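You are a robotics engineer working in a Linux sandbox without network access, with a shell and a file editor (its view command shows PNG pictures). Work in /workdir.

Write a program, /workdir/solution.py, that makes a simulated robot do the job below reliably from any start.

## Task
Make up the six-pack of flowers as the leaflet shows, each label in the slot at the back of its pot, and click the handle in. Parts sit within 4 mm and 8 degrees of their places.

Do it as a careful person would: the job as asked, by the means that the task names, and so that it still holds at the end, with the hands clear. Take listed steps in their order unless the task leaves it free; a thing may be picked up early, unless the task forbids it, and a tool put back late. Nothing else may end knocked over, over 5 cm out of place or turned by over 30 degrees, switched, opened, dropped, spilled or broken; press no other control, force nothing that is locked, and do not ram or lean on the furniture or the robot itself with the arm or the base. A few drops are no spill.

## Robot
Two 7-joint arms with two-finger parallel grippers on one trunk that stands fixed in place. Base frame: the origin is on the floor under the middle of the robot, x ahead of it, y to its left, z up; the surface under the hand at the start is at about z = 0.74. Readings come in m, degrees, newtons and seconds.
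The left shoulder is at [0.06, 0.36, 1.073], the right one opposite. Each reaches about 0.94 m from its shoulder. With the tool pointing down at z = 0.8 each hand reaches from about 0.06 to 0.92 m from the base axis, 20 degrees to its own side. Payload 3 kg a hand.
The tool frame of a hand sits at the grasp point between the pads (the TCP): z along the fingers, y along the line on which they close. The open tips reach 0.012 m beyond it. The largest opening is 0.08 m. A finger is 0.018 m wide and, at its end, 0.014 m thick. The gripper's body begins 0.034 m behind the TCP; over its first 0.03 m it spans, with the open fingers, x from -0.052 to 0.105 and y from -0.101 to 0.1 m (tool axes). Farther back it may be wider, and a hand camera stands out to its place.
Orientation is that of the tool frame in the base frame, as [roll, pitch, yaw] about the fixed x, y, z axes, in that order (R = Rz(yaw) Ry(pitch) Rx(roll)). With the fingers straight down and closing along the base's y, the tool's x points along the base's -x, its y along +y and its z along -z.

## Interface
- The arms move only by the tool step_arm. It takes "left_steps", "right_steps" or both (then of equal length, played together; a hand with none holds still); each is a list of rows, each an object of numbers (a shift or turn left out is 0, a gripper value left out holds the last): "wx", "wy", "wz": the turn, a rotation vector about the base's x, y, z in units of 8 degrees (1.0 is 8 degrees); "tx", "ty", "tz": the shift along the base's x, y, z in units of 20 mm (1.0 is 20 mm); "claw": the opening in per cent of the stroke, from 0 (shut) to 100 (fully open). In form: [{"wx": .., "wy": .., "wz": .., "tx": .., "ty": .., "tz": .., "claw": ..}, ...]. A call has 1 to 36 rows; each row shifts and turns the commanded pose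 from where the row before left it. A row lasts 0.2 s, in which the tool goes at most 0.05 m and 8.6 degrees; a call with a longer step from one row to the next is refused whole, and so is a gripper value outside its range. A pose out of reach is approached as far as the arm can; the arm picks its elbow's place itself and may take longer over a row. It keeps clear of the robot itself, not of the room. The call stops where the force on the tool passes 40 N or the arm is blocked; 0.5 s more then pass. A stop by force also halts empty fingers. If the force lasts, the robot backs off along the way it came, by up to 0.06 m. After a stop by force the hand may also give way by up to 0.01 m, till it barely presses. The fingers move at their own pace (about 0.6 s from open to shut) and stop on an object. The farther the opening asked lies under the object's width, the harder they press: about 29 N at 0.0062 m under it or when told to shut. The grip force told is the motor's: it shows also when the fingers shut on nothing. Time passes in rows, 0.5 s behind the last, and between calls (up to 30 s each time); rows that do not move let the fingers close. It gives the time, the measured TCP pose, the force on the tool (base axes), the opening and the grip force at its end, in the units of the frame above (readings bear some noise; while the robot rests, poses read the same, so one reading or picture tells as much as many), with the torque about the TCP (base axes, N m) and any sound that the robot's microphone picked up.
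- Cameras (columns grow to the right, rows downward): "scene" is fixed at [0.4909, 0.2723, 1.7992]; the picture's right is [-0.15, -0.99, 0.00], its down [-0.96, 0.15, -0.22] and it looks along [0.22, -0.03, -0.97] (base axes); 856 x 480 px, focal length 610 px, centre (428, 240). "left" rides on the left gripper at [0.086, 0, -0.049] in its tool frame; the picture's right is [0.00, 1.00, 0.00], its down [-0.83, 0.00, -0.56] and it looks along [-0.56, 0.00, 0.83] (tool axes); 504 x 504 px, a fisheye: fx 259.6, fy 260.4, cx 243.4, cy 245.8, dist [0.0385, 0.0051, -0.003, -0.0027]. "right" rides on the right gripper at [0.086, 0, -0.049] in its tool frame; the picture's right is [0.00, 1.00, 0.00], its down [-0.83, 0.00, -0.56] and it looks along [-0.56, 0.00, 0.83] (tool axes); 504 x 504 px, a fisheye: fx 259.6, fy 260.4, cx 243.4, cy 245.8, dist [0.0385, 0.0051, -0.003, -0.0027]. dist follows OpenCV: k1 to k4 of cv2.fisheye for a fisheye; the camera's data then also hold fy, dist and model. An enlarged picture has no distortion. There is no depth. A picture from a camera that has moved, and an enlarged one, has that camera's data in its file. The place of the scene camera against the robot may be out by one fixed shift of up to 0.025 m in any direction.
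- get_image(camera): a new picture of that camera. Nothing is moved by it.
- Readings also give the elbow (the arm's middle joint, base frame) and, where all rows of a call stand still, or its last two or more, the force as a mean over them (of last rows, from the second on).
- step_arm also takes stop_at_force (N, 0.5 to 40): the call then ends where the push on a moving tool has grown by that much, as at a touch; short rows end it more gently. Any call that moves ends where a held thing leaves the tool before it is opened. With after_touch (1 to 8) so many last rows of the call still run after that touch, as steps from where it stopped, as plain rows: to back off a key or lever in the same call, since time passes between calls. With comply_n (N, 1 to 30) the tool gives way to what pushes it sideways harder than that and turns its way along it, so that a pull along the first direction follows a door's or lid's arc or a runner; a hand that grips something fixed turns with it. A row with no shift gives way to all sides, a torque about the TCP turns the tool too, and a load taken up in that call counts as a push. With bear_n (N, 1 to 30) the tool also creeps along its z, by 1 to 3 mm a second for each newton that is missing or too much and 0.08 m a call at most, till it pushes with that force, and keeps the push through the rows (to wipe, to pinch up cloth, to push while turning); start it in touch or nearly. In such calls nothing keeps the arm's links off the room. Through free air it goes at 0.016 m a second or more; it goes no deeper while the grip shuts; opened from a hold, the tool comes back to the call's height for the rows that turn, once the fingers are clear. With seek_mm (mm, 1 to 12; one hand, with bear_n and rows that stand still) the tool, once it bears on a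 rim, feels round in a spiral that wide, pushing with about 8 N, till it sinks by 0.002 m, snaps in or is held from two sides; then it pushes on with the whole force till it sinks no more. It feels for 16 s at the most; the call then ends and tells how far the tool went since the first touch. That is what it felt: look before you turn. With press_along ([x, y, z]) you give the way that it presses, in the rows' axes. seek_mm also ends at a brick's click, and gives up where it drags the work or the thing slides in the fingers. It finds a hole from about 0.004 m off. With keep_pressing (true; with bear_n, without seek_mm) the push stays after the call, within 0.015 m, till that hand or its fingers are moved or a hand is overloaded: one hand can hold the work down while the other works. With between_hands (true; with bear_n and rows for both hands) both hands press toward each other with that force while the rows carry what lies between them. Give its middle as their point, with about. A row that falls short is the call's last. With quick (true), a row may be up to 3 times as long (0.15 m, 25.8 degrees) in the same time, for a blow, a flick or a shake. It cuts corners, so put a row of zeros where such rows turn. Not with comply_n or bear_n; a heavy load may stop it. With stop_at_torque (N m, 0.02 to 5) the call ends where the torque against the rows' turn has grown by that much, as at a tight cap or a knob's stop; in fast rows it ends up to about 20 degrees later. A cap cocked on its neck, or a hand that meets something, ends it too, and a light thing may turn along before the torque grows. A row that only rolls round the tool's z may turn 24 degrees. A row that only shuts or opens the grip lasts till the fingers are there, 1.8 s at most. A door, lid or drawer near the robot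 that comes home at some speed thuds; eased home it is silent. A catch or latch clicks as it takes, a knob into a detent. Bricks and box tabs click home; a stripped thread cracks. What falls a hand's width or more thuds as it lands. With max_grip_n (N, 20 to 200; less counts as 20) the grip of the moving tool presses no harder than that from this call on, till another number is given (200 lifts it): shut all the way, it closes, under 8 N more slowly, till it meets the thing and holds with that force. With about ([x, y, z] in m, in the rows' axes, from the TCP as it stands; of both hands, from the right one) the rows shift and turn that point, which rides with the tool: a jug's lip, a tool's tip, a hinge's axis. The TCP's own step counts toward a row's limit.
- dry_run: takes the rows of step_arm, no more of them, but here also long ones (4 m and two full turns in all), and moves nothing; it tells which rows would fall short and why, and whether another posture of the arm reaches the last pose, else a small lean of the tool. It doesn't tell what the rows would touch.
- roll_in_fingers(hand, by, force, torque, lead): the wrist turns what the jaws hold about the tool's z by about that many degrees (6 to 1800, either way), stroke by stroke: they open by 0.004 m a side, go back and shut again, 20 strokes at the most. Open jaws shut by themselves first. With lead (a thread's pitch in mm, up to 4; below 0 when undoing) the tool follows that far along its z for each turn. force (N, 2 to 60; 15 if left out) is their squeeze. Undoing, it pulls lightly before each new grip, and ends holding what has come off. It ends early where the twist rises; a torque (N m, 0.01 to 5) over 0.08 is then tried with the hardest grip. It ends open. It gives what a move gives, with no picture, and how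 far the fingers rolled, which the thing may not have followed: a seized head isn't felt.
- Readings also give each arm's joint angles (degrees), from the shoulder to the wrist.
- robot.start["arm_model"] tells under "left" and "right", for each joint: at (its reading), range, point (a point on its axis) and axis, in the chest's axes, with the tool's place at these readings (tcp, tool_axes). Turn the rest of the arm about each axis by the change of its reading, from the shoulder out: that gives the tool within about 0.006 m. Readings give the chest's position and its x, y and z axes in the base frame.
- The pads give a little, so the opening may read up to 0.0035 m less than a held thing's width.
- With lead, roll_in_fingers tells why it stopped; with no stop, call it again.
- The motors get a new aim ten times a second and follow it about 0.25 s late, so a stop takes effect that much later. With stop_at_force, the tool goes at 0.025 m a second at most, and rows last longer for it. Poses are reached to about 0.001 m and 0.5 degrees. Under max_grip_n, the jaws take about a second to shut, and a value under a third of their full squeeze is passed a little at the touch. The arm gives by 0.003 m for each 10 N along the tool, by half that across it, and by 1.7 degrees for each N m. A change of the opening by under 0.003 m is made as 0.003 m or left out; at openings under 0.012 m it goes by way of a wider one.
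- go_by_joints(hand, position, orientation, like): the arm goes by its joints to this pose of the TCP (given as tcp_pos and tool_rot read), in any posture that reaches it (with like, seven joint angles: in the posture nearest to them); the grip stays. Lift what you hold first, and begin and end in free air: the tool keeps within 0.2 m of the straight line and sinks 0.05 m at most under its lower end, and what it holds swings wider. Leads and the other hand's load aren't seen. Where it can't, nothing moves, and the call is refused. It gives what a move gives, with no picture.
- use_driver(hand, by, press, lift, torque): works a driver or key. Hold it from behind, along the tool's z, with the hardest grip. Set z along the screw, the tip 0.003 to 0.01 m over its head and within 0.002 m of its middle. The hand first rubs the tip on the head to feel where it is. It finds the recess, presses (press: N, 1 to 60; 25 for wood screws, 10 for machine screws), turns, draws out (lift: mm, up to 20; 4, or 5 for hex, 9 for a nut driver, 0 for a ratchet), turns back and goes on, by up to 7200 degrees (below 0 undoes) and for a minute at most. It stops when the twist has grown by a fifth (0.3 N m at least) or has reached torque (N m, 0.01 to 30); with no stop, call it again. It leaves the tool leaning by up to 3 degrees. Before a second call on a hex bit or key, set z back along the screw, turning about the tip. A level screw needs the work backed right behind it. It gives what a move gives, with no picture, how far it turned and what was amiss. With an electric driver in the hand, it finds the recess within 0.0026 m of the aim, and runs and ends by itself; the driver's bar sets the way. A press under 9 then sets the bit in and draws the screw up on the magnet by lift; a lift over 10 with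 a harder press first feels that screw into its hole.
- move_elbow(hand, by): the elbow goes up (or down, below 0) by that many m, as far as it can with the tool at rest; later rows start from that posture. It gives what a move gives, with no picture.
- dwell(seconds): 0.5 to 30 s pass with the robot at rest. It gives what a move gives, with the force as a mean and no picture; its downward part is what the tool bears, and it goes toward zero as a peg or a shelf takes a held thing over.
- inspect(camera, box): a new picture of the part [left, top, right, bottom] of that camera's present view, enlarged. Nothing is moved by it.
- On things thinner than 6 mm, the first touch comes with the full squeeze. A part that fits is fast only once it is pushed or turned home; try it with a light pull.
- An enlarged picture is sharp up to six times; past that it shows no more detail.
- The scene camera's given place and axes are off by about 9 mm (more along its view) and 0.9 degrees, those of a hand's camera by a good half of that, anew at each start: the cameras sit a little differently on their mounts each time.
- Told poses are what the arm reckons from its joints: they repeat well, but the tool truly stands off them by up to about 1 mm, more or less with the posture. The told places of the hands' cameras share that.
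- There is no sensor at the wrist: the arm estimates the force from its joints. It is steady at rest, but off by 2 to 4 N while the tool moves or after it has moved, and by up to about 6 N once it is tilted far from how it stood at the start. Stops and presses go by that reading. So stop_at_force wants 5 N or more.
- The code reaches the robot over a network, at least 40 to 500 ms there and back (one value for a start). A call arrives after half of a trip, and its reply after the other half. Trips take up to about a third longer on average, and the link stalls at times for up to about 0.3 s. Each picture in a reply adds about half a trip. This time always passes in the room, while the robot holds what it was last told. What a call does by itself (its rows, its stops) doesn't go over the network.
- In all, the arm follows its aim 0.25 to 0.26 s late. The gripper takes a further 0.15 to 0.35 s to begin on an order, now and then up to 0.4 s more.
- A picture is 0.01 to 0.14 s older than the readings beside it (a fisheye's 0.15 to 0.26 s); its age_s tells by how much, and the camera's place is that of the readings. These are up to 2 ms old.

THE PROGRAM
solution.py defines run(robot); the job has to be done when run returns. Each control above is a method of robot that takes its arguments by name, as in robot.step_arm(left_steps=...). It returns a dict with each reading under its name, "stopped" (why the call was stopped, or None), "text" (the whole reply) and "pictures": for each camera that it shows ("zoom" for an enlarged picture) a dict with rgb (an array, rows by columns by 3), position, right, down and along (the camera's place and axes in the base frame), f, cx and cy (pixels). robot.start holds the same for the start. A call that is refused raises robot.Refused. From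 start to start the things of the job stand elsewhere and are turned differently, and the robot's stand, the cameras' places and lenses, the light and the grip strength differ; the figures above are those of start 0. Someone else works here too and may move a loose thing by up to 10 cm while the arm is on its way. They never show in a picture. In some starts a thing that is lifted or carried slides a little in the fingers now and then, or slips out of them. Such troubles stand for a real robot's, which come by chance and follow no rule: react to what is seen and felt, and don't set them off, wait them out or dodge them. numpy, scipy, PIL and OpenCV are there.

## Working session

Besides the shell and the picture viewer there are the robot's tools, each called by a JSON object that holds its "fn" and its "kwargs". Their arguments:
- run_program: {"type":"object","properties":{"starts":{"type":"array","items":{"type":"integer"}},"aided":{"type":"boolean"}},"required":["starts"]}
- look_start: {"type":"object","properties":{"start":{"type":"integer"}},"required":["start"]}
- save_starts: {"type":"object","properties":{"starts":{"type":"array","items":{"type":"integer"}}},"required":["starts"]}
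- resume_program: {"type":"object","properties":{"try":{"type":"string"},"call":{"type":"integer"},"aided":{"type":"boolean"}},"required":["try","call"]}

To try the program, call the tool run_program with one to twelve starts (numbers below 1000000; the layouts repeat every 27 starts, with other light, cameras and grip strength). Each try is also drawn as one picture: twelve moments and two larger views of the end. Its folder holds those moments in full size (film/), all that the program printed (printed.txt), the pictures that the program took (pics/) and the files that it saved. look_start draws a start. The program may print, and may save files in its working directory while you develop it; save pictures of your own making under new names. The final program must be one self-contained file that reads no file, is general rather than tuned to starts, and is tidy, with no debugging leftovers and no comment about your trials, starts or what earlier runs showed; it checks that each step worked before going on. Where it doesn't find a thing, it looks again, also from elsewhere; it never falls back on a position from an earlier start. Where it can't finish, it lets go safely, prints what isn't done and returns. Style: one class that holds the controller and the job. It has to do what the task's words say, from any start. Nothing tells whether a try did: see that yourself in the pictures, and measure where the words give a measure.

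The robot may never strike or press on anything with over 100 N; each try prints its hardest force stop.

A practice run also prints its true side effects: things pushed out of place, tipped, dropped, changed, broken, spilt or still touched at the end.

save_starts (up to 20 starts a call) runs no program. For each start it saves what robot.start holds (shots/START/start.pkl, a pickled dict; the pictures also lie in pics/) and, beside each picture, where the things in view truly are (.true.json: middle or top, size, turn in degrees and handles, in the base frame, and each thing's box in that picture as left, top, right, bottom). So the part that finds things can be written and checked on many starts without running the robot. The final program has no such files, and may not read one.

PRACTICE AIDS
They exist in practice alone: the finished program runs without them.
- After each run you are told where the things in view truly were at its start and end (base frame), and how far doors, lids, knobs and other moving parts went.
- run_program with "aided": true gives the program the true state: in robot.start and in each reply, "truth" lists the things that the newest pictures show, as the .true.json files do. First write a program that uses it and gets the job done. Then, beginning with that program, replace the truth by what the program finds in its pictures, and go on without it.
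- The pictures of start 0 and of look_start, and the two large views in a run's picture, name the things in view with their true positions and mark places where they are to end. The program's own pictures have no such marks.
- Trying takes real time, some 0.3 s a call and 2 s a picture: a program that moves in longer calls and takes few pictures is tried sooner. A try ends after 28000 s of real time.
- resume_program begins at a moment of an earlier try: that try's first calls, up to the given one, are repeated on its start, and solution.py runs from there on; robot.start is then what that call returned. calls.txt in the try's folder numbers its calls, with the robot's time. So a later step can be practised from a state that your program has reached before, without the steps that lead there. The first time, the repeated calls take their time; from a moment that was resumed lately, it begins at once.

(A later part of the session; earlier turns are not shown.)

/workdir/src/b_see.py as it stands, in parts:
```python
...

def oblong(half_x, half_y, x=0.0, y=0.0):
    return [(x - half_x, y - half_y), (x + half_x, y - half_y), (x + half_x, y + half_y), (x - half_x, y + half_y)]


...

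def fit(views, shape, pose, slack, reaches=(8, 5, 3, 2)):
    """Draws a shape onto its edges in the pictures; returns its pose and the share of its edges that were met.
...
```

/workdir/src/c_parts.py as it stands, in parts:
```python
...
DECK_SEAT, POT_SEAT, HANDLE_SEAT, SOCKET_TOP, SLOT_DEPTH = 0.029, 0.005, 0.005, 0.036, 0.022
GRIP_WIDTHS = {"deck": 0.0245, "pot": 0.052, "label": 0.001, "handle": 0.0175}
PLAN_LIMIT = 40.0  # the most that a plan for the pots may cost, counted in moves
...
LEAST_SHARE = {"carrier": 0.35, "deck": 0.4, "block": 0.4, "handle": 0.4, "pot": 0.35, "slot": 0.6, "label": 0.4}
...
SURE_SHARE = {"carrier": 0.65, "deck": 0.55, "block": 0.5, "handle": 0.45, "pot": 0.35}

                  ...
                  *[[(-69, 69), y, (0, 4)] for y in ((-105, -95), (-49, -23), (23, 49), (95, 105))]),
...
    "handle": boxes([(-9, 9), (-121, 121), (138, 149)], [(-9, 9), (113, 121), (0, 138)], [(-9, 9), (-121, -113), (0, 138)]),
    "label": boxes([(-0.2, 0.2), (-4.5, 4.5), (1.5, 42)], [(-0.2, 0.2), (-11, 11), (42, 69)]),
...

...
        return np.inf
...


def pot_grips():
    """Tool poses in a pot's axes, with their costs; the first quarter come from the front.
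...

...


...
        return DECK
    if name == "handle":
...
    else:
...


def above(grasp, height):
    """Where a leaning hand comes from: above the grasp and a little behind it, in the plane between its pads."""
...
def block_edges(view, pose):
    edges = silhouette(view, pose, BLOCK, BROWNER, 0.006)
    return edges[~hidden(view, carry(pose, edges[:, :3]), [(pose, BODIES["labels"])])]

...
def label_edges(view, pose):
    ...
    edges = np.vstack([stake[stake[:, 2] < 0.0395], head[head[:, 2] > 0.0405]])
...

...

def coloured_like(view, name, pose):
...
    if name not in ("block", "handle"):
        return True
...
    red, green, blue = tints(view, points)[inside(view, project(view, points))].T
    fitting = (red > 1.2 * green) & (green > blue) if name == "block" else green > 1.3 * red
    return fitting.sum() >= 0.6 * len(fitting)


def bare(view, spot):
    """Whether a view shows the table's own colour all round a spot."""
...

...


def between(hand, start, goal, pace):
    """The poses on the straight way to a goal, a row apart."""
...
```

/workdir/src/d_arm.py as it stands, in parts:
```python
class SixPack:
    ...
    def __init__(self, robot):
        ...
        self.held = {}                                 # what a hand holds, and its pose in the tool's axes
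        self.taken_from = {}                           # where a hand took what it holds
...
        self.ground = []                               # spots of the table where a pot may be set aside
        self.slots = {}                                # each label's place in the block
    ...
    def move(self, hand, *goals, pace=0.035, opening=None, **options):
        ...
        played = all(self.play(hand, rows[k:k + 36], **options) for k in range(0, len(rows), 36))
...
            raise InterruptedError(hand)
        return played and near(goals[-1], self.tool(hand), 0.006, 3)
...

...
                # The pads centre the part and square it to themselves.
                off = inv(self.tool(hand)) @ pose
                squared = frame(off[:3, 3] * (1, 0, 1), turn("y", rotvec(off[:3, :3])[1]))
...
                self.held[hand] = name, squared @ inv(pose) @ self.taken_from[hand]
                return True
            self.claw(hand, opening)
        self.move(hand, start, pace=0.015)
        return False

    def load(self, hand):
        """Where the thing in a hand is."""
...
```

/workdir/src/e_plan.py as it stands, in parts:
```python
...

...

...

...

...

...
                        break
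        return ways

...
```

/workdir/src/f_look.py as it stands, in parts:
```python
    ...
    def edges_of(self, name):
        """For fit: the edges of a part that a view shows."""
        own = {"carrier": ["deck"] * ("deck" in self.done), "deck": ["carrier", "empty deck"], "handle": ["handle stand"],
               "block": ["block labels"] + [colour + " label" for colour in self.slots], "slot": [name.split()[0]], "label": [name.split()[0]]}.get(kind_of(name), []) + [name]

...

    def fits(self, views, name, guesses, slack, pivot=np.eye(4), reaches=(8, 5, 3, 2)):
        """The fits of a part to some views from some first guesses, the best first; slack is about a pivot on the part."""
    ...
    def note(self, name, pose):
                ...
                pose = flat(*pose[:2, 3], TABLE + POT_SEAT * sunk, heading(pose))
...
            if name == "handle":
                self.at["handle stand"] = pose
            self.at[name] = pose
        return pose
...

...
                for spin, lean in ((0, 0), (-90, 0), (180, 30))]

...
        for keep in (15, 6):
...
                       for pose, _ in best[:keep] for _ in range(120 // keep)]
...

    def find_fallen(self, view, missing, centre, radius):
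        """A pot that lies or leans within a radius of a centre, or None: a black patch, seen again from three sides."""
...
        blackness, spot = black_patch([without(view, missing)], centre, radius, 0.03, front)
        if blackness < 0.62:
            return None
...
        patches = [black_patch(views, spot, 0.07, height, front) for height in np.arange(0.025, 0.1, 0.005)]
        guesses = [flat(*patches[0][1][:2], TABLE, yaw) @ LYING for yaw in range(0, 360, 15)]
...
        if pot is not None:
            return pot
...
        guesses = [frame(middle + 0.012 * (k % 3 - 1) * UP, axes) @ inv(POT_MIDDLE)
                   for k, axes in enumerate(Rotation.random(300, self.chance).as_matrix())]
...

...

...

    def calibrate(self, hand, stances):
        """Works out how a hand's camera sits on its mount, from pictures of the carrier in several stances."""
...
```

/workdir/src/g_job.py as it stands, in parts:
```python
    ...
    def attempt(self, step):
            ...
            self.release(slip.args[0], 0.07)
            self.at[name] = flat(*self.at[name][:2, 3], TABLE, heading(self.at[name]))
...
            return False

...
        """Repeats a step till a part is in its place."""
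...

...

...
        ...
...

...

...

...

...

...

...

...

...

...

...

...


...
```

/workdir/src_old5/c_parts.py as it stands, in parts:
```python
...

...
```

```bash
cd /workdir && cp -r src src_old5 && python3 - <<'E'
from ed import Ed
c=Ed('src/c_parts.py')
c.rep('''GRIP_WIDTHS = {"deck": 0.0245, "pot": 0.052, "label": 0.001, "handle": 0.0175}''','''GRIP_WIDTHS = {"deck": 0.0245, "pot": 0.052, "label": 0.001, "handle": 0.0175}''')
c.rep('''    "block": boxes([(-40, 40), (-85, 85), (0, 24)], [(-25, -20), (-67, 67), (24, 75)], [(23, 28), (-67, 67), (24, 75)]),
''','''    "block": boxes([(-40, 40), (-85, 85), (0, 24)]),
    "labels": boxes([(-25, -20), (-67, 67), (24, 75)], [(23, 28), (-67, 67), (24, 75)]),
''')
c.rep('''[(pose, BODIES["block"][1:])]''','''[(pose, BODIES["labels"])]''')
c.rep('''    return edges if pose[2, 2] < 0.95 else edges[carry(pose, edges[:, :3])[:, 2] > TABLE + POT_SEAT + SLOT[2, 3]]''',
'''    potted = pose[2, 2] > 0.95 and pose[2, 3] > TABLE + 0.028
    return edges[carry(pose, edges[:, :3])[:, 2] > TABLE + POT_SEAT + SLOT[2, 3]] if potted else edges''')
c.rep('''def pot_grips():''','''def strain(hand, pose, opening, points):
    """The cost of a hand's pose among some things, counted in moves."""
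    if pose[2, 2] > -0.45 or stretch(hand, pose) > 0.995:
        return np.inf
    return tightness(clearances(pose, hand_body(opening), points).min() - 0.001) + brushing(cdist(wrist_balls(hand, pose), points).min())


def pot_grips():''')
c.rep('''def above(grasp, height):''','''# For parts that have slipped out of the hand: a part lying flat, from the spot under its middle, with its head along x.
FLAT = {"deck": np.eye(4), "label": frame((-0.035, 0, 0.0008), turn("y", 90)), "handle": frame((-0.075, 0, 0.009), turn("y", 90))}
HALF_TURN = flat(0, 0, 0, 180)
LIFTS = {"deck": (0.004, 0.018, 0.034), "label": (0, 0.022, 0.04, 0.061), "handle": (0.005, 0.03, 0.06, 0.09)}
# Pinches from above: the place from the spot, the spin, and the part's width there; the first two leave its head free.
PINCHES = {"deck": [],
           "label": [(-15, 0, 0, 11), (-4, 0, 0, 11), (22, 0, 0, 24), (-15, 0, 180, 11), (-4, 0, 180, 11), (22, 0, 180, 24)],
           "handle": [(x, y, spin, 8) for x, spin in ((-10, 0), (-10, 180), (35, 0), (35, 180)) for y in (117, -117)]
           + [(68.5, y, spin, 11) for y in (0, 60, -60) for spin in (90, -90)]}
PINCHES = {kind: [(inv(FLAT[kind]) @ frame((x * MM, y * MM, 0.009 if kind == "label" else 0.015), hand_axes(spin)), width * MM)
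                  for x, y, spin, width in pinches] for kind, pinches in PINCHES.items()}
# Shut fingertips on a flat label, from the spot under it, each with its cost.
PRESSES = [(flat(x * MM, 0, 0.0016, spin) @ frame(rotation=hand_axes(180, lean)) @ frame((0.009 * np.sign(lean), 0, -0.012)),
            abs(x) / 20 + abs(lean) / 40 + abs(wrap(spin - 90, 180)) / 90)
           for x, spin, lean in product((0, 20, -20), range(0, 360, 30), (0, 20, 40, -20))]


def flat_outline(name):
    """The outline of a part that lies flat, as seen from above."""
    if name == "deck":
        return DECK
    if name == "handle":
        side, top, tint = [(63, 113), (-75, 113), (-75, 121), (74, 121)], 16, GREENER
    else:
        hue = HUES.get(name.split()[0])
        side, top = [(-35, 2.5), (-28, 5.6), (5, 5.6), (9, 12), (35, 12)], 1.6
        tint = LIGHTER if hue is None else 0.8 * np.cos(np.radians(hue - np.array([0, 120, 240])))
    return outline([(x, -y) for x, y in side] + side[::-1], top, tint, 6, 0.2)


def above(grasp, height):''')
c.cut('def coloured_like','def bare','''def coloured_like(view, name, pose):
    """Whether a part at a pose has that part's colour."""
    if kind_of(name) == "label":
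        return commonest_colour(view, carry(pose, HEAD_FACE)) == name.split()[0]
    if name not in ("block", "handle"):
        return True
    points = carry(pose, SCANS[name][0][:, :3] * ((0.8, 0.9, 1) if name == "block" else (0.4, 0.9, 0.985)))
    red, green, blue = tints(view, points)[inside(view, project(view, points))].T
    fitting = (red > 1.2 * green) & (green > blue) if name == "block" else green > 1.3 * red
    return fitting.sum() >= 0.6 * len(fitting)


''')
c.rep('''def between(hand''','''def backed(pose, distance):
    return pose @ flat(0, 0, -distance)


def between(hand''')

d=Ed('src/d_arm.py')
d.rep('''        self.taken_from = {}                           # where a hand took what it holds
''','''        self.taken_from = {}                           # where a hand took what it holds
        self.span = {}                                 # how wide that is between the pads
        self.stray = set()                             # the parts that have slipped out of a hand
''')
d.rep('''        if hand in self.held and ("left the tool" in str(self.now["stopped"])
                                  or self.width(hand) < GRIP_WIDTHS[kind_of(self.held[hand][0])] * 0.65 - 0.002):''',
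'''        if hand in self.held and ("left the tool" in str(self.now["stopped"]) or self.width(hand) < 0.65 * self.span[hand] - 0.002):''')
d.cut('    def grasp(','    def load(','''    def grasp(self, hand, name, pose, force, width=None, leeway=0.004, short=0.0):
        """Comes down on a part, or on what it lies on, and shuts the fingers; backs off if the part isn't between them."""
        start, opening, width = self.tool(hand), self.width(hand), width or GRIP_WIDTHS[kind_of(name)]
        if self.move(hand, pose, stop_at_force=7) or gap(pose, self.tool(hand)) < short:
            if abs(self.claw(hand, 0, max_grip_n=force) - width) < leeway and self.width(hand) > 0.0001:
                # The pads centre the part and square it to themselves.
                off = inv(self.tool(hand)) @ pose
                squared = frame(off[:3, 3] * (1, 0, 1), turn("y", rotvec(off[:3, :3])[1]))
                self.taken_from[hand], self.span[hand] = self.at.pop(name), width
                self.held[hand] = name, squared @ inv(pose) @ self.taken_from[hand]
                return True
            self.claw(hand, opening)
        self.move(hand, start, pace=0.015)
        return False

''')

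p=Ed('src/e_plan.py')
p.s+='''
    # Planning for the other parts, once they have slipped out of the hand

    def pinches(self, name, pose, hands=SIDE, count=None):
        """The ways to pinch a part at a pose from above: each a cost, a hand, the pinch's number, its grip and its width."""
        points = self.obstacles(name)
        points = points[(points[:, 2] > (pose @ inv(FLAT[kind_of(name)]))[2, 3] + 0.002) | (points[:, 2] > TABLE + 0.1)]
        return [(strain(hand, pose @ grip, width + 0.008, points) + 3 * abs((pose @ grip)[2, 1]), hand, k, grip, width)
                for hand in hands for k, (grip, width) in enumerate(PINCHES[kind_of(name)][:count])]

    def passing_cost(self, name, pose):
        return min(way[0] for way in self.pinches(name, pose, ["right"], 2))

    def beds(self, name):
        """Where a part may lie flat so that the right hand can pinch it, each with a cost."""
        points = self.obstacles(name) * (1, 1, 0) + TABLE * UP
        poses = [flat(x, y, TABLE, yaw) @ FLAT[kind_of(name)] for x, y in self.ground[::2] for yaw in range(0, 360, 45)]
        return [(pose, self.passing_cost(name, pose) + near_edge(pose @ inv(FLAT[kind_of(name)])))
                for pose in poses if clearances(pose, BODIES[kind_of(name)], points).min() > 0.019]

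    def drags(self, name):
        """The ways, each a cost and a step, to slide a flat label under shut fingertips to where it can be pinched."""
        lying = self.at[name] @ inv(FLAT["label"])
        spot, points = flat(*lying[:3, 3], heading(lying)), self.obstacles(name)
        points, ways = points[points[:, 2] > spot[2, 3] + 0.002], []
        presses = [(hand, press, cost + strain(hand, spot @ press, 0, points)) for hand in SIDE for press, cost in PRESSES]
        presses = sorted((press for press in presses if np.isfinite(press[2])), key=lambda press: press[2])[:40]
        for way, far, yaw in product(ring((0, 0, 0), 1, 12), (0.04, 0.08, 0.13), (0, 45, -45, 90, -90)):
            path = [shifted(spot @ flat(0, 0, 0, yaw * share ** 2), far * share * way) for share in (0.25, 0.5, 0.75, 1)]
            end = flat(*path[-1][:2, 3], TABLE, heading(path[-1]))
            if cdist([end[:2, 3]], self.ground).min() < 0.03 and (later := self.passing_cost(name, end @ FLAT["label"])) < 3:
                for hand, press, cost in presses:
                    if np.isfinite(passing := max(strain(hand, pose @ press, 0, points) for pose in path)):
                        ways.append((cost + passing + later + near_edge(end) + 5 * far + abs(yaw) / 180,
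                                     partial(self.drag_label, name, hand, press, [inv(spot) @ pose for pose in path])))
                        break
        return ways

    def plan_regain(self, name, grips):
        """The next step toward the left hand holding a stray part by one of some grips."""
        pose, kind, points, ways = self.at[name], kind_of(name), self.obstacles(name, "empty deck"), []
        for turned, grip in product((pose, pose @ HALF_TURN), grips):
            if kind == "deck" and turned[1, 1] > -0.7:
                ways.append((-turned[1, 1], partial(self.take_stray, name, turned, "left", grip)))
            elif headroom(turned @ grip, hand_body(0.03)) > 0.002:
                ways.append((strain("left", turned @ grip, GRIP_WIDTHS[kind] + 0.012, points), partial(self.take_stray, name, turned, "left", grip)))
        for cost, hand, k, grip, width in sorted(self.pinches(name, pose), key=lambda way: way[0])[:8]:
            if hand == "right" and k < 2:
                ways.append((cost + 2, partial(self.pass_stray, name, grip, width, grips)))
            elif cost < 8 and min([way[0] for way in ways], default=np.inf) > cost + 6:
                ways += [(cost + 6 + later + strain(hand, bed @ grip, width, points), partial(self.lay_stray, name, hand, grip, width, bed))
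                         for bed, later in self.beds(name)]
        if kind == "label" and min([way[0] for way in ways], default=np.inf) > 4:
            ways += [(cost + 4, step) for cost, step in self.drags(name)]
        cost, step = min(ways, key=lambda way: way[0], default=(np.inf, None))
        if cost == np.inf:
            raise RuntimeError(f"the {name} has slipped to where the fingers don't get at it")
        return step

    def meeting(self, name, grips):
        """Where the right hand holds its load out to the left one: the part's pose, that pose as the left has it, and the grip."""
        points, ways = self.obstacles(), []
        for (x, y), tilt, yaw in product(self.ground[::2], (35, 50), (60, 90, 120)):
            pose = flat(x, y, TABLE + 0.1, yaw) @ frame(rotation=turn("y", -tilt)) @ FLAT[kind_of(name)]
            holding = strain("right", self.tool_for("right", pose), 0.03, points) + 20 * near_edge(pose @ inv(FLAT[kind_of(name)]))
            if holding < 9 and clearances(pose, BODIES[kind_of(name)], points).min() > 0.019:
                for turned in (pose, pose @ HALF_TURN):
                    reach = max(stretch("right", self.tool_for("right", pose)), stretch("left", turned @ grips[0]))
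                    cost = holding + strain("left", turned @ grips[0], 0.04, points) + abs(yaw - 90) / 60 + reach - (turned @ grips[0])[2, 2] * -1
                    ways.append((cost, pose, turned))
        cost, pose, turned = min(ways, key=lambda way: way[0], default=(np.inf, None, None))
        if cost == np.inf:
            raise RuntimeError(f"the {name} can't be passed from hand to hand")
        return pose, turned
'''
open(p.p,'w').write(p.s)

f=Ed('src/f_look.py')
f.rep('''"handle": ["handle stand"],
               "slot"''','''"handle": ["handle stand"],
               "block": ["block labels"] + [colour + " label" for colour in self.slots], "slot"''')
f.rep('''            if name == "handle":
                self.at["handle stand"] = pose
''','''            if name == "block":
                self.at.update({colour + " label": pose @ slot for colour, slot in self.slots.items()})
                if "block labels" in self.at or name not in self.at:
                    self.at["block labels"] = pose
            if name == "handle":
                self.at["handle stand"] = pose
''')
f.cut('    def find_fallen','    def calibrate','''    def views_round(self, hand, target, radius, distance, detail, missing):
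        return [without(self.view_from(hand, target, radius, distance, spin * SIDE[hand], lean, detail), missing)
                for spin, lean in ((0, 0), (-90, 0), (180, 30))]

    def match_tumbled(self, views, name, guesses, pivot, least):
        """The best fit of a part that may lie any way, or None; the better fits are shaken and fitted again."""
        best = self.fits(views, name, guesses, TUMBLED, pivot, WIDE_REACHES)
        for keep in (15, 6):
            guesses = [pose @ pivot @ nudge(self.chance.normal(0, (0.005,) * 3 + (0.12,) * 3)) @ inv(pivot)
                       for pose, _ in best[:keep] for _ in range(120 // keep)]
            best = self.fits(views, name, guesses + [pose for pose, _ in best[:keep]], TUMBLED, pivot)
        return best[0][0] if best[0][1] >= least else None

    def find_fallen(self, view, missing, centre, radius):
        """A pot that lies or leans within a radius of a centre, or None: a black patch, seen again from three sides."""
        front = min(x for x, _ in self.ground) - 0.04
        blackness, spot = black_patch([without(view, missing)], centre, radius, 0.03, front)
        if blackness < 0.62:
            return None
        views = self.views_round(view["hand"], spot, 0.11, 0.28, 1.0, missing)
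        patches = [black_patch(views, spot, 0.07, height, front) for height in np.arange(0.025, 0.1, 0.005)]
        guesses = [flat(*patches[0][1][:2], TABLE, yaw) @ LYING for yaw in range(0, 360, 15)]
        pot = self.match(views, "any pot", guesses, LEVEL, inv(LYING), {"pot": 0.72}, WIDE_REACHES)
        if pot is not None:
            return pot
        middle = max(patches, key=lambda patch: patch[0])[1]
        guesses = [frame(middle + 0.012 * (k % 3 - 1) * UP, axes) @ inv(POT_MIDDLE)
                   for k, axes in enumerate(Rotation.random(300, self.chance).as_matrix())]
        return self.match_tumbled(views, "any pot", guesses, POT_MIDDLE, 0.58)

    def spot_stray(self, views, name, centre, radius):
        """A part that lies or leans within a radius of a centre, or None."""
        kind, yaws = kind_of(name), np.arange(0, 360, 8 if kind_of(name) == "label" else 4)
        guesses = [guess @ FLAT[kind] for view, lift in product(views, LIFTS[kind])
                   for guess in scan(view, flat_outline(name), centre + lift * UP, radius, yaws, 0.002 if kind == "label" else 0.004, 4)]
        if kind == "handle":
            guesses += [guess for view in views for guess in scan(view, HANDLE_TOP, centre, radius, YAWS, 0.004)]
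        return self.match_tumbled(views, name, guesses, inv(FLAT[kind]), STRAY_SHARE[kind])

    def find_stray(self, name):
        """Looks for a part that has slipped out of the hand, where it was lost and round about, and notes its pose."""
        kind = kind_of(name)
        last, size = (self.at.pop(name) @ inv(FLAT[kind]))[:2, 3], 0.04 if kind == "label" else 0.12
        for offset in ((0, 0), (0.05, 0), (0, -0.14), (0, 0.14), (-0.1, 0), (0.12, 0)):
            centre = np.r_[last + offset, TABLE]
            hand = "left" if centre[1] > -0.1 else "right"
            pose = self.spot_stray(self.views_round(hand, centre, 0.1 + size, 0.25 + size, 1.6, []), name, centre, 0.11)
            if pose is not None and kind == "label":
                views = self.views_round(hand, carry(pose, (0, 0, 0.035)), 0.05, 0.19, 3, [])
                pose = self.match_tumbled(views, name, [pose], inv(FLAT[kind]), STRAY_SHARE[kind])
            if pose is not None:
                # Either face may lie on top.
                over = frame((0, 0, 0.004), turn("x", 180)) if kind == "deck" else HALF_TURN
                self.at[name] = pose if (pose @ inv(FLAT[kind]))[2, 2] > 0 else pose @ over
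                return
        raise RuntimeError(f"the {name} slipped out of the hand and was not found again")

''')
c.rep('''SURE_SHARE = {''','''STRAY_SHARE = {"deck": 0.55, "handle": 0.5, "label": 0.5}
WIDE_REACHES = (14, 10, 7, 5, 3, 2)
SURE_SHARE = {''')

g=Ed('src/g_job.py')
g.rep('''            self.at[name] = flat(*self.at[name][:2, 3], TABLE, heading(self.at[name]))
            return False
''','''            self.at[name] = flat(*self.at[name][:2, 3], TABLE, heading(self.at[name]))
            self.stray.add(name)
            return False
''')
g.rep("def persist(self, name, step, tries=6):","def persist(self, name, step, tries=9):")
g.rep('''    # The deck
''','''    # Parts that have slipped out of the hand

    def regain(self, name, grips):
        """Takes a step toward holding a stray part in the left hand by one of some grips; tells whether it is now held."""
        self.find_stray(name)
        self.check_carrier(self.working)
        return self.plan_regain(name, grips)()

    def take_stray(self, name, pose, hand, grip, width=None):
        grasp, self.at[name] = pose @ grip, pose
        opening = (width or GRIP_WIDTHS[kind_of(name)]) + (0.016 if name == "deck" else 0.008 if width else 0.012)
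        self.travel(hand, reachable(hand, backed(grasp, 0.04)), opening=opening)
        if not self.grasp(hand, name, grasp, 20 if width and kind_of(name) == "label" else 200, width, 0.004, 0.011 if name == "deck" else 0.005):
            return False
        self.move(hand, reachable(hand, above(self.tool(hand), 0.04)), pace=0.01)
        return True

    def lay_stray(self, name, hand, grip, width, bed):
        if self.take_stray(name, self.at[name], hand, grip, width):
            self.travel(hand, self.tool_for(hand, shifted(bed, 0.03 * UP)))
            self.move(hand, self.tool_for(hand, bed), stop_at_force=6)
            self.release(hand, width + 0.008)
        return False

    def drag_label(self, name, hand, press, path):
        lying = self.at[name] @ inv(FLAT["label"])
        spot = flat(*lying[:3, 3], heading(lying))
        self.travel(hand, shifted(spot @ press, 0.03 * UP), opening=0)
        self.move(hand, shifted(spot @ press, -0.008 * UP), stop_at_force=5)
        spot[2, 3] += self.tool(hand)[2, 3] - (spot @ press)[2, 3] - 0.0015
        if abs(spot[2, 3] - lying[2, 3]) < 0.012:
            self.move(hand, *(spot @ pose @ press for pose in path), pace=0.008, stop_at_force=18)
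            self.at[name] = self.tool(hand) @ inv(press) @ FLAT["label"]
        self.rise(hand, 0.04, opening=0.05)
        return False

    def pass_stray(self, name, pinch, width, grips):
        """The right hand pinches a part and holds it out, and the left takes it over."""
        if not self.take_stray(name, self.at[name], "right", pinch, width):
            return False
        pose, turned = self.meeting(name, grips)
        self.travel("right", self.tool_for("right", pose))
        self.at[name] = self.load("right") @ inv(pose) @ turned
        grasp = self.at[name] @ grips[0]
        self.cross("left", backed(grasp, 0.05), 0.95, opening=GRIP_WIDTHS[kind_of(name)] + 0.02)
        taken, self.working = self.grasp("left", name, grasp, 200), "left"
        self.taken_from["left"] = self.taken_from["right"]
        if not taken:
            self.park("left")
            self.working = "right"
            self.put_back("right")
            return False
        del self.held["right"]
        self.claw("right", width + 0.02)
        self.move("right", backed(self.tool("right"), 0.06), pace=0.02)
        self.park("right")
        return True

    def put_back(self, hand):
        """Sets the thing in a hand down where it was taken."""
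        back = self.tool_for(hand, self.taken_from[hand])
        self.travel(hand, reachable(hand, shifted(back, 0.04 * UP)))
        self.move(hand, back, pace=0.005, stop_at_force=6)
        self.release(hand, self.width(hand) + 0.01)

    # The deck
''')
g.rep('''    def take_deck(self):
''','''    def take_deck(self):
        if "deck" in self.stray:
            return self.regain("deck", [DECK_GRIP])
''')
g.rep('''    def take_handle(self):
''','''    def take_handle(self):
        if "handle" in self.stray:
            return self.regain("handle", [HANDLE_GRIP])
''')
g.rep("grasp, 20, 0.004 if place is None else 0.017)","grasp, 20, leeway=0.004 if place is None else 0.017)")
g.rep('''            self.slots.update({commonest_colour(view, carry(block @ slot, HEAD_FACE)): slot for slot in BLOCK_SLOTS})
            if set(HOLES) <= set(self.slots):
                return
''','''            self.slots.update({colour: slot for slot in BLOCK_SLOTS if (colour := commonest_colour(view, carry(block @ slot, HEAD_FACE)))})
            if len(self.slots) == len(HOLES):
                del self.at["block labels"]
                self.note("block", block)
                return
''')
g.cut('    def take_label','    def aim_label','''    def take_label(self, colour):
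        name = colour + " label"

        def reach(grip, end):
            return max(0.99, stretch("left", shifted(end @ grip, 0.02 * UP)))

        if name in self.stray:
            grips = sorted(LABEL_GRIPS, key=lambda grip: reach(grip, self.at[colour] @ SLOT))
            return self.regain(name, [grip for grip in grips if reach(grip, self.at[colour] @ SLOT) < 1])
        grip = min(LABEL_GRIPS, key=lambda grip: max(reach(grip, self.at[name]), reach(grip, self.at[colour] @ SLOT)))
        self.travel("left", shifted(self.at[name] @ grip, 0.03 * UP), opening=0.018)
        if self.sight(self.look("left", carry(self.at["block"], BLOCK * 1.1)), "block", 0.01) is not None:
            self.move("left", shifted(self.at[name] @ grip, 0.018 * UP))
            if self.grasp("left", name, self.at[name] @ grip, 200):
                del self.slots[colour]
                self.rise("left", 0.03, pace=0.01)
                return True
        self.search(["block"], self.at["block"][:2, 3])
        return False

''')
g.rep('''            label = self.match([view], name, guesses, SET_LABEL)
            if label is None or commonest_colour(view, carry(label, HEAD_FACE)) != colour:
''','''            label = self.match([view], name, guesses, SET_LABEL)
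            if label is None:
''')
g.rep('''        for hand in list(self.held):
            back = self.tool_for(hand, self.taken_from[hand])
            self.travel(hand, reachable(hand, shifted(back, 0.04 * UP)))
            self.move(hand, back, pace=0.005, stop_at_force=6)
            self.release(hand, self.width(hand) + 0.01)
''','''        for hand in list(self.held):
            self.put_back(hand)
''')
Ed('tools.py').rep("s.chance=np.random.default_rng(0); return s","s.chance=np.random.default_rng(0); s.slots={}; return s")
E
grep -h "claw left 0 -> 0.000\|claw left 0 -> 0$\|claw left 0 -> 0.001" runs/03[26]*/trace.txt | awk '{print $NF}' | sort | uniq -c
cat > t40.py <<'E'
from tools import *
from multiprocessing import Pool
cv2.setNumThreads(1)
V=views('038:80'); T={t['name']:t for v in V[7:] for t in v['truth']}
def case(a):
    name,idx=a; W=[V[i] for i in idx]; s=job(W[0]); t=T[name]
    for v in W: v['bodies']={k:(b[0],BODIES[kind_of(k)]) if k not in SIDE else b for k,b in v['bodies'].items()}
    import __main__ as m
    t0=time.time(); c=np.r_[np.array(t['centre'][:2])+(.04,-.03),TABLE]; STRAY_SHARE['label']=0; P=s.spot_stray(W,name,c,.11)
    sh=s.fits(W,name,[P],TUMBLED,inv(FLAT['label']),(2,))[0][1]
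    print(name,t['centre'],t['tilt'],'->',carry(P,(0,0,.035)),round(np.degrees(np.arccos(P[2,2]))),round(sh,2),round(time.time()-t0),flush=True)
if __name__=='__main__':
    Pool(2).map(case,[(c+' label',(7,8,9) if c in('yellow','orange','white') else (10,11,12)) for c in HOLES],1)
E
OMP_NUM_THREADS=1 python3 t40.py
```

```text
      1 0
      6 0.0005
     27 0.0006
     30 0.0007
     33 0.0008
yellow label [0.784, 0.172, 0.802] 90 -> [0.784 0.171 0.803] 90 0.94 18
purple label [0.724, 0.072, 0.741] 90 -> [0.724 0.071 0.741] 90 1.0 19
red label [0.634, 0.013, 0.785] 23 -> [ 0.641 -0.005  0.736] 85 0.87 18
pink label [0.758, -0.002, 0.741] 90 -> [ 0.758 -0.004  0.741] 90 0.97 19
orange label [0.73, 0.176, 0.774] 90 -> [0.715 0.162 0.747] 63 1.0 16
white label [0.651, 0.181, 0.741] 90 -> [0.651 0.181 0.743] 89 0.94 17
```

```bash
cd /workdir && python3 - <<'E'
from ed import Ed
f=Ed('src/f_look.py')
f.cut('    def match_tumbled','    def find_fallen','''    def match_tumbled(self, views, name, guesses, pivot, least):
        """The best fit of a part that may lie any way, or None; the better fits are shaken and fitted again.

        A pose in which most of the part would be hidden counts for less.
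        """
        def in_sight(pose):
            counts = [(len(self.edges_of(name)(view, pose)), len(EDGES[kind_of(name)](view, pose))) for view in views]
            return min(np.divide(*np.sum(counts, axis=0)) / 0.6, 1)

        for keep, reaches in ((15, WIDE_REACHES), (6, REACHES), (1, REACHES)):
            best = [(pose, share * in_sight(pose)) for pose, share in self.fits(views, name, guesses, TUMBLED, pivot, reaches)[:60]]
            best = sorted(best, key=lambda found: -found[1])[:keep]
            guesses = [pose @ pivot @ nudge(self.chance.normal(0, (0.005,) * 3 + (0.12,) * 3) * (k > 0)) @ inv(pivot)
                       for pose, _ in best for k in range(120 // keep)]
        return best[0][0] if best[0][1] >= least else None

''')
f.rep('''        if kind == "handle":
            guesses +=''','''        if kind == "label":
            slots = [self.at["block"] @ slot for slot in BLOCK_SLOTS] + [self.at[name.split()[0]] @ SLOT @ flat(0, 0, -SLOT_DEPTH)]
            guesses += [guess @ frame((0, 0, 0.055), turn("y", -45)) @ flat(0, 0, -0.055) for guess in guesses]
            guesses += [slot @ frame((0, 0, z), turn("x", lean)) for slot, z, lean in product(slots, (0, 0.008), (-22, 0, 22))]
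        if kind == "handle":
            guesses +=''')
f.s=f.s.replace("reaches=(8, 5, 3, 2)","reaches=REACHES"); open(f.p,'w').write(f.s)
Ed('src/b_see.py').rep("def fit(views, shape, pose, slack, reaches=(8, 5, 3, 2)):","def fit(views, shape, pose, slack, reaches=REACHES):").rep("\n\ndef oblong(","REACHES, WIDE_REACHES = (8, 5, 3, 2), (14, 10, 7, 5, 3, 2)  # how far a fit looks for an edge in each round, in pixels\n\n\ndef oblong(")
Ed('src/c_parts.py').rep("WIDE_REACHES = (14, 10, 7, 5, 3, 2)\n","")
E
OMP_NUM_THREADS=1 python3 t40.py
```

```text
yellow label [0.784, 0.172, 0.802] 90 -> [0.784 0.171 0.803] 90 0.95 30
purple label [0.724, 0.072, 0.741] 90 -> [0.724 0.071 0.741] 90 1.0 33
red label [0.634, 0.013, 0.785] 23 -> [0.635 0.012 0.785] 23 0.88 32
pink label [0.758, -0.002, 0.741] 90 -> [ 0.758 -0.004  0.741] 90 0.97 33
orange label [0.73, 0.176, 0.774] 90 -> [0.73  0.175 0.773] 95 0.83 30
white label [0.651, 0.181, 0.741] 90 -> [0.651 0.181 0.743] 89 0.95 30
```

```bash
cd /workdir && wc -l src/*.py && cat src/a_geom.py src/b_see.py
```

```text
   72 src/a_geom.py
  155 src/b_see.py
  429 src/c_parts.py
  126 src/d_arm.py
  242 src/e_plan.py
  262 src/f_look.py
  455 src/g_job.py
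 1741 total
"""Makes up the six-pack of flowers: deck, pots, labels and handle, in the leaflet's order."""
from contextlib import suppress
from functools import partial
from itertools import product

import cv2
import numpy as np
from numpy.linalg import inv, norm
from scipy.optimize import least_squares
from scipy.spatial.distance import cdist
from scipy.spatial.transform import Rotation

MM = 0.001
TABLE = 0.74
SIDE = {"left": 1, "right": -1}
OTHER = {"left": "right", "right": "left"}
SHOULDER = {hand: np.array([0.06, 0.36 * side, 1.073]) for hand, side in SIDE.items()}
UP = np.array([0.0, 0.0, 1.0])
DOWN = np.diag([-1.0, 1.0, -1.0])


def turn(axes, degrees):
    return Rotation.from_euler(axes, degrees, degrees=True).as_matrix()


def frame(position=(0, 0, 0), rotation=np.eye(3)):
    pose = np.eye(4)
    pose[:3, :3], pose[:3, 3] = rotation, position
    return pose


def flat(x, y, z, yaw=0.0):
    return frame((x, y, z), turn("z", yaw))


def nudge(six):
    return frame(six[:3], Rotation.from_rotvec(six[3:]).as_matrix())


def shifted(pose, by):
    return frame(by) @ pose


def carry(pose, points):
    return np.asarray(points, float) @ pose[:3, :3].T + pose[:3, 3]


def heading(pose):
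    return np.degrees(np.arctan2(pose[1, 0], pose[0, 0]))


def wrap(angle, period=360.0):
    return (angle + period / 2) % period - period / 2


def rotvec(rotation):
    return Rotation.from_matrix(rotation).as_rotvec(degrees=True)


def gap(a, b):
    return norm(a[:3, 3] - b[:3, 3])


def hand_axes(spin=0.0, lean=0.0, toward=0.0):
    """Fingers down, spun about the vertical, then leant so that they point out toward a heading."""
    return turn("z", toward) @ turn("y", -lean) @ turn("z", spin - toward) @ DOWN


def ring(centre, radius, count=12):
    angles = np.linspace(0, 2 * np.pi, count, endpoint=False)
    return np.asarray(centre) + radius * np.c_[np.cos(angles), np.sin(angles), 0 * angles]


# An edge is a row: its place, the way along it, the way across it into the outline,
# and how the colour changes on that way (zeros: either way).
ANY, DARKER, LIGHTER = np.zeros(3), -np.ones(3) / 3, np.ones(3) / 3
GREENER, GREYER, BROWNER = np.array([(-0.7, 0.7, 0.0), (-0.8, 0.0, 0.5), (0.4, -0.3, -0.7)])
REACHES, WIDE_REACHES = (8, 5, 3, 2), (14, 10, 7, 5, 3, 2)  # how far a fit looks for an edge in each round, in pixels


def oblong(half_x, half_y, x=0.0, y=0.0):
    return [(x - half_x, y - half_y), (x + half_x, y - half_y), (x + half_x, y + half_y), (x - half_x, y + half_y)]


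def outline(corners, z, tint, step=6.0, trim=0.1, closed=True):
    """Edges along a level outline, given anticlockwise in millimetres."""
    corners, rows = np.array(corners, float), []
    for a, b in list(zip(corners, np.roll(corners, -1, 0)))[:None if closed else -1]:
        dx, dy = (b - a) / norm(b - a)
        for share in np.linspace(trim, 1 - trim, max(2, round(norm(b - a) / step))):
            rows.append([*(a + share * (b - a)) * MM, z * MM, dx, dy, 0, -dy, dx, 0, *tint])
    return np.array(rows)


def placed(pose, edges):
    return np.c_[carry(pose, edges[:, :3]), edges[:, 3:6] @ pose[:3, :3].T, edges[:, 6:9] @ pose[:3, :3].T, edges[:, 9:]]


def project(view, points):
    local = carry(inv(view["pose"]), points)
    return local[..., :2] / np.maximum(local[..., 2:], 1e-3) * view["f"] + view["centre"]


def sample(image, pixels):
    pixels = np.clip(pixels, -9, 9999).astype(np.float32)
    return cv2.remap(image, pixels[..., 0], pixels[..., 1], cv2.INTER_LINEAR, borderMode=cv2.BORDER_REPLICATE)


def inside(view, pixels):
    return ((pixels > 2) & (pixels < np.array(view["image"].shape[1::-1]) - 3)).all(-1)


def contrast(change, tint):
    """How far a change of colour is of the expected kind."""
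    return np.where(tint.any(-1), (change * tint).sum(-1), norm(change, axis=-1) / 3 ** 0.5)


def trace(view, edges, reach):
    """For each edge the nearest clear step in the picture: its pixel, the way across it and its weight."""
    at = project(view, edges[:, :3])
    along = project(view, edges[:, :3] + 1e-4 * edges[:, 3:6]) - at
    along /= norm(along, axis=1, keepdims=True) + 1e-12
    across = np.c_[-along[:, 1], along[:, 0]]
    across *= np.sign(((project(view, edges[:, :3] + 1e-4 * edges[:, 6:9]) - at) * across).sum(1, keepdims=True))
    steps = np.arange(-reach - 1, reach + 1.01, 0.5)
    line = at[:, None] + steps[None, :, None] * across[:, None]
    profile = sum(sample(view["image"], line + k * along[:, None]) for k in (-1.5, 0, 1.5)) / 3
    strength = contrast(profile[:, 2:] - profile[:, :-2], edges[:, None, 9:])
    before, middle, after, steps = strength[:, :-2], strength[:, 1:-1], strength[:, 2:], steps[2:-2]
    peaks = middle * (middle >= after) * (middle > before)
    pick = np.arange(len(edges)), np.argmax(peaks * np.exp(-0.5 * (steps / reach) ** 2), axis=1)
    bend = np.minimum(before[pick] - 2 * middle[pick] + after[pick], -1e-6)
    offset = steps[pick[1]] + 0.5 * np.clip(0.5 * (before[pick] - after[pick]) / bend, -1, 1)
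    return at + offset[:, None] * across, across, np.clip((peaks[pick] - 1.5) / 4, 0, 1) * inside(view, at)


def fit(views, shape, pose, slack, reaches=REACHES):
    """Draws a shape onto its edges in the pictures; returns its pose and the share of its edges that were met.

    The shape gives the edges that a view shows of it at a pose; slack is the freedom along and about its axes.
    """
    slack, change = np.asarray(slack, float), np.zeros(6)
    for reach in reaches:
        traced = []
        for view in views:
            edges = shape(view, pose @ nudge(change * slack))
            if len(edges):
                traced.append((view, edges[:, :3], *trace(view, placed(pose @ nudge(change * slack), edges), reach)))
        if not traced:
            return pose, 0.0
        weight = np.concatenate([item[4] for item in traced])

        def misses(change):
            moved = pose @ nudge(change * slack)
            return np.concatenate([((project(view, carry(moved, points)) - found) * across).sum(1)
                                   for view, points, found, across, _ in traced])

        miss = misses(change)
        slope = np.column_stack([(misses(change + 1e-3 * unit) - miss) / 1e-3 for unit in np.eye(6)])
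        step = np.zeros(6)
        for width in (reach, reach / 2, reach / 4, reach / 4):
            trust = weight / (1 + ((miss + slope @ step) / width) ** 2) ** 2
            step = -np.linalg.solve(slope.T * trust @ slope + np.eye(6), slope.T * trust @ miss + change)
        change = change + step
    return pose @ nudge(change * slack), float(np.mean((abs(misses(change)) < 1.0) * np.minimum(2 * weight, 1)))


def plan_view(view, centre, radius, cell):
    """The picture laid on the level plane through a centre: the grid's points and their colours."""
    steps = np.arange(-radius, radius, cell)
    grid = centre + np.stack([*np.meshgrid(steps, steps, indexing="ij"), np.zeros((len(steps),) * 2)], axis=-1)
    pixels = project(view, grid)
    blur = max(0.4 * norm(pixels[len(steps) // 2, len(steps) // 2] - pixels[len(steps) // 2, len(steps) // 2 + 1]), 0.1)
    return grid, sample(cv2.GaussianBlur(view["image"], (0, 0), blur), pixels), inside(view, pixels)


def scan(view, edges, centre, radius, yaws, cell=0.002, keep=3):
    """The likeliest poses of a level outline whose origin lies within a radius of a centre, at its height."""
    height = edges[0, 2]
    margin = int(norm(edges[:, :2], axis=1).max() / cell) + 2
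    grid, colours, shown = plan_view(view, centre + height * UP, radius + margin * cell, cell)
    slope_x, slope_y = np.gradient(np.log(colours + 10), axis=(0, 1))
    size = len(grid) - 2 * margin
    kinds, kind_of = np.unique(edges[:, 6:].round(2) + 0.0, axis=0, return_inverse=True)
    scores = np.zeros((len(yaws), size, size), np.float32)
    for score, yaw in zip(scores, yaws):
        offsets = np.round(edges[:, :3] @ turn("z", yaw).T / cell).astype(int) + margin
        for index, kind in enumerate(kinds):
            x, y, _ = turn("z", yaw) @ kind[:3]
            response = contrast(x * slope_x + y * slope_y, kind[3:]) - 1.5 * contrast(y * slope_x - x * slope_y, ANY)
            response = cv2.dilate((np.clip(response / 0.06, 0, 1) * shown).astype(np.float32), np.ones((3, 3)))
            for i, j, _ in offsets[kind_of.ravel() == index]:
                score += response[i:i + size, j:j + size]
    scores = np.array([cv2.GaussianBlur(score, (0, 0), 1.0) for score in scores])
    poses, near = [], round(0.012 / cell)
    for _ in range(keep):
        k, i, j = np.unravel_index(scores.argmax(), scores.shape)
        poses.append(flat(*grid[i + margin, j + margin] - height * UP, yaws[k]))
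        scores[:, max(i - near, 0):i + near, max(j - near, 0):j + near] = 0
    return poses


def silhouette(view, pose, corners, tint, step=0.004):
    """Edges along the outline that a convex body shows in a view."""
    hull = corners[cv2.convexHull(project(view, carry(pose, corners)).astype(np.float32), returnPoints=False)[:, 0]]
    rows = []
    for a, b in zip(hull, np.roll(hull, -1, 0)):
        count = int(norm(b - a) / step)
        for share in (np.arange(count) + 0.5) / max(count, 1):
            point = a + share * (b - a)
            rows.append([*point, *(b - a) / norm(b - a), *(corners.mean(0) - point) * 20, *tint])
    return np.reshape(rows, (-1, 12))


def table_white(image):
    """The table's colour in a picture that shows mostly table."""
    colours = image[::4, ::4].reshape(-1, 3)
    low, high = np.percentile(colours.sum(1), (45, 90))
    colours = colours[(colours.sum(1) >= low) & (colours.sum(1) <= high)]
    warmth = colours[:, 0] / colours[:, 2]
    return np.median(colours[abs(warmth / np.median(warmth) - 1) < 0.1], axis=0)


def tints(view, points):
    """The colours at some points, with the table taken for white."""
    return sample(view["image"], project(view, points)[None])[0] / view["white"]
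```

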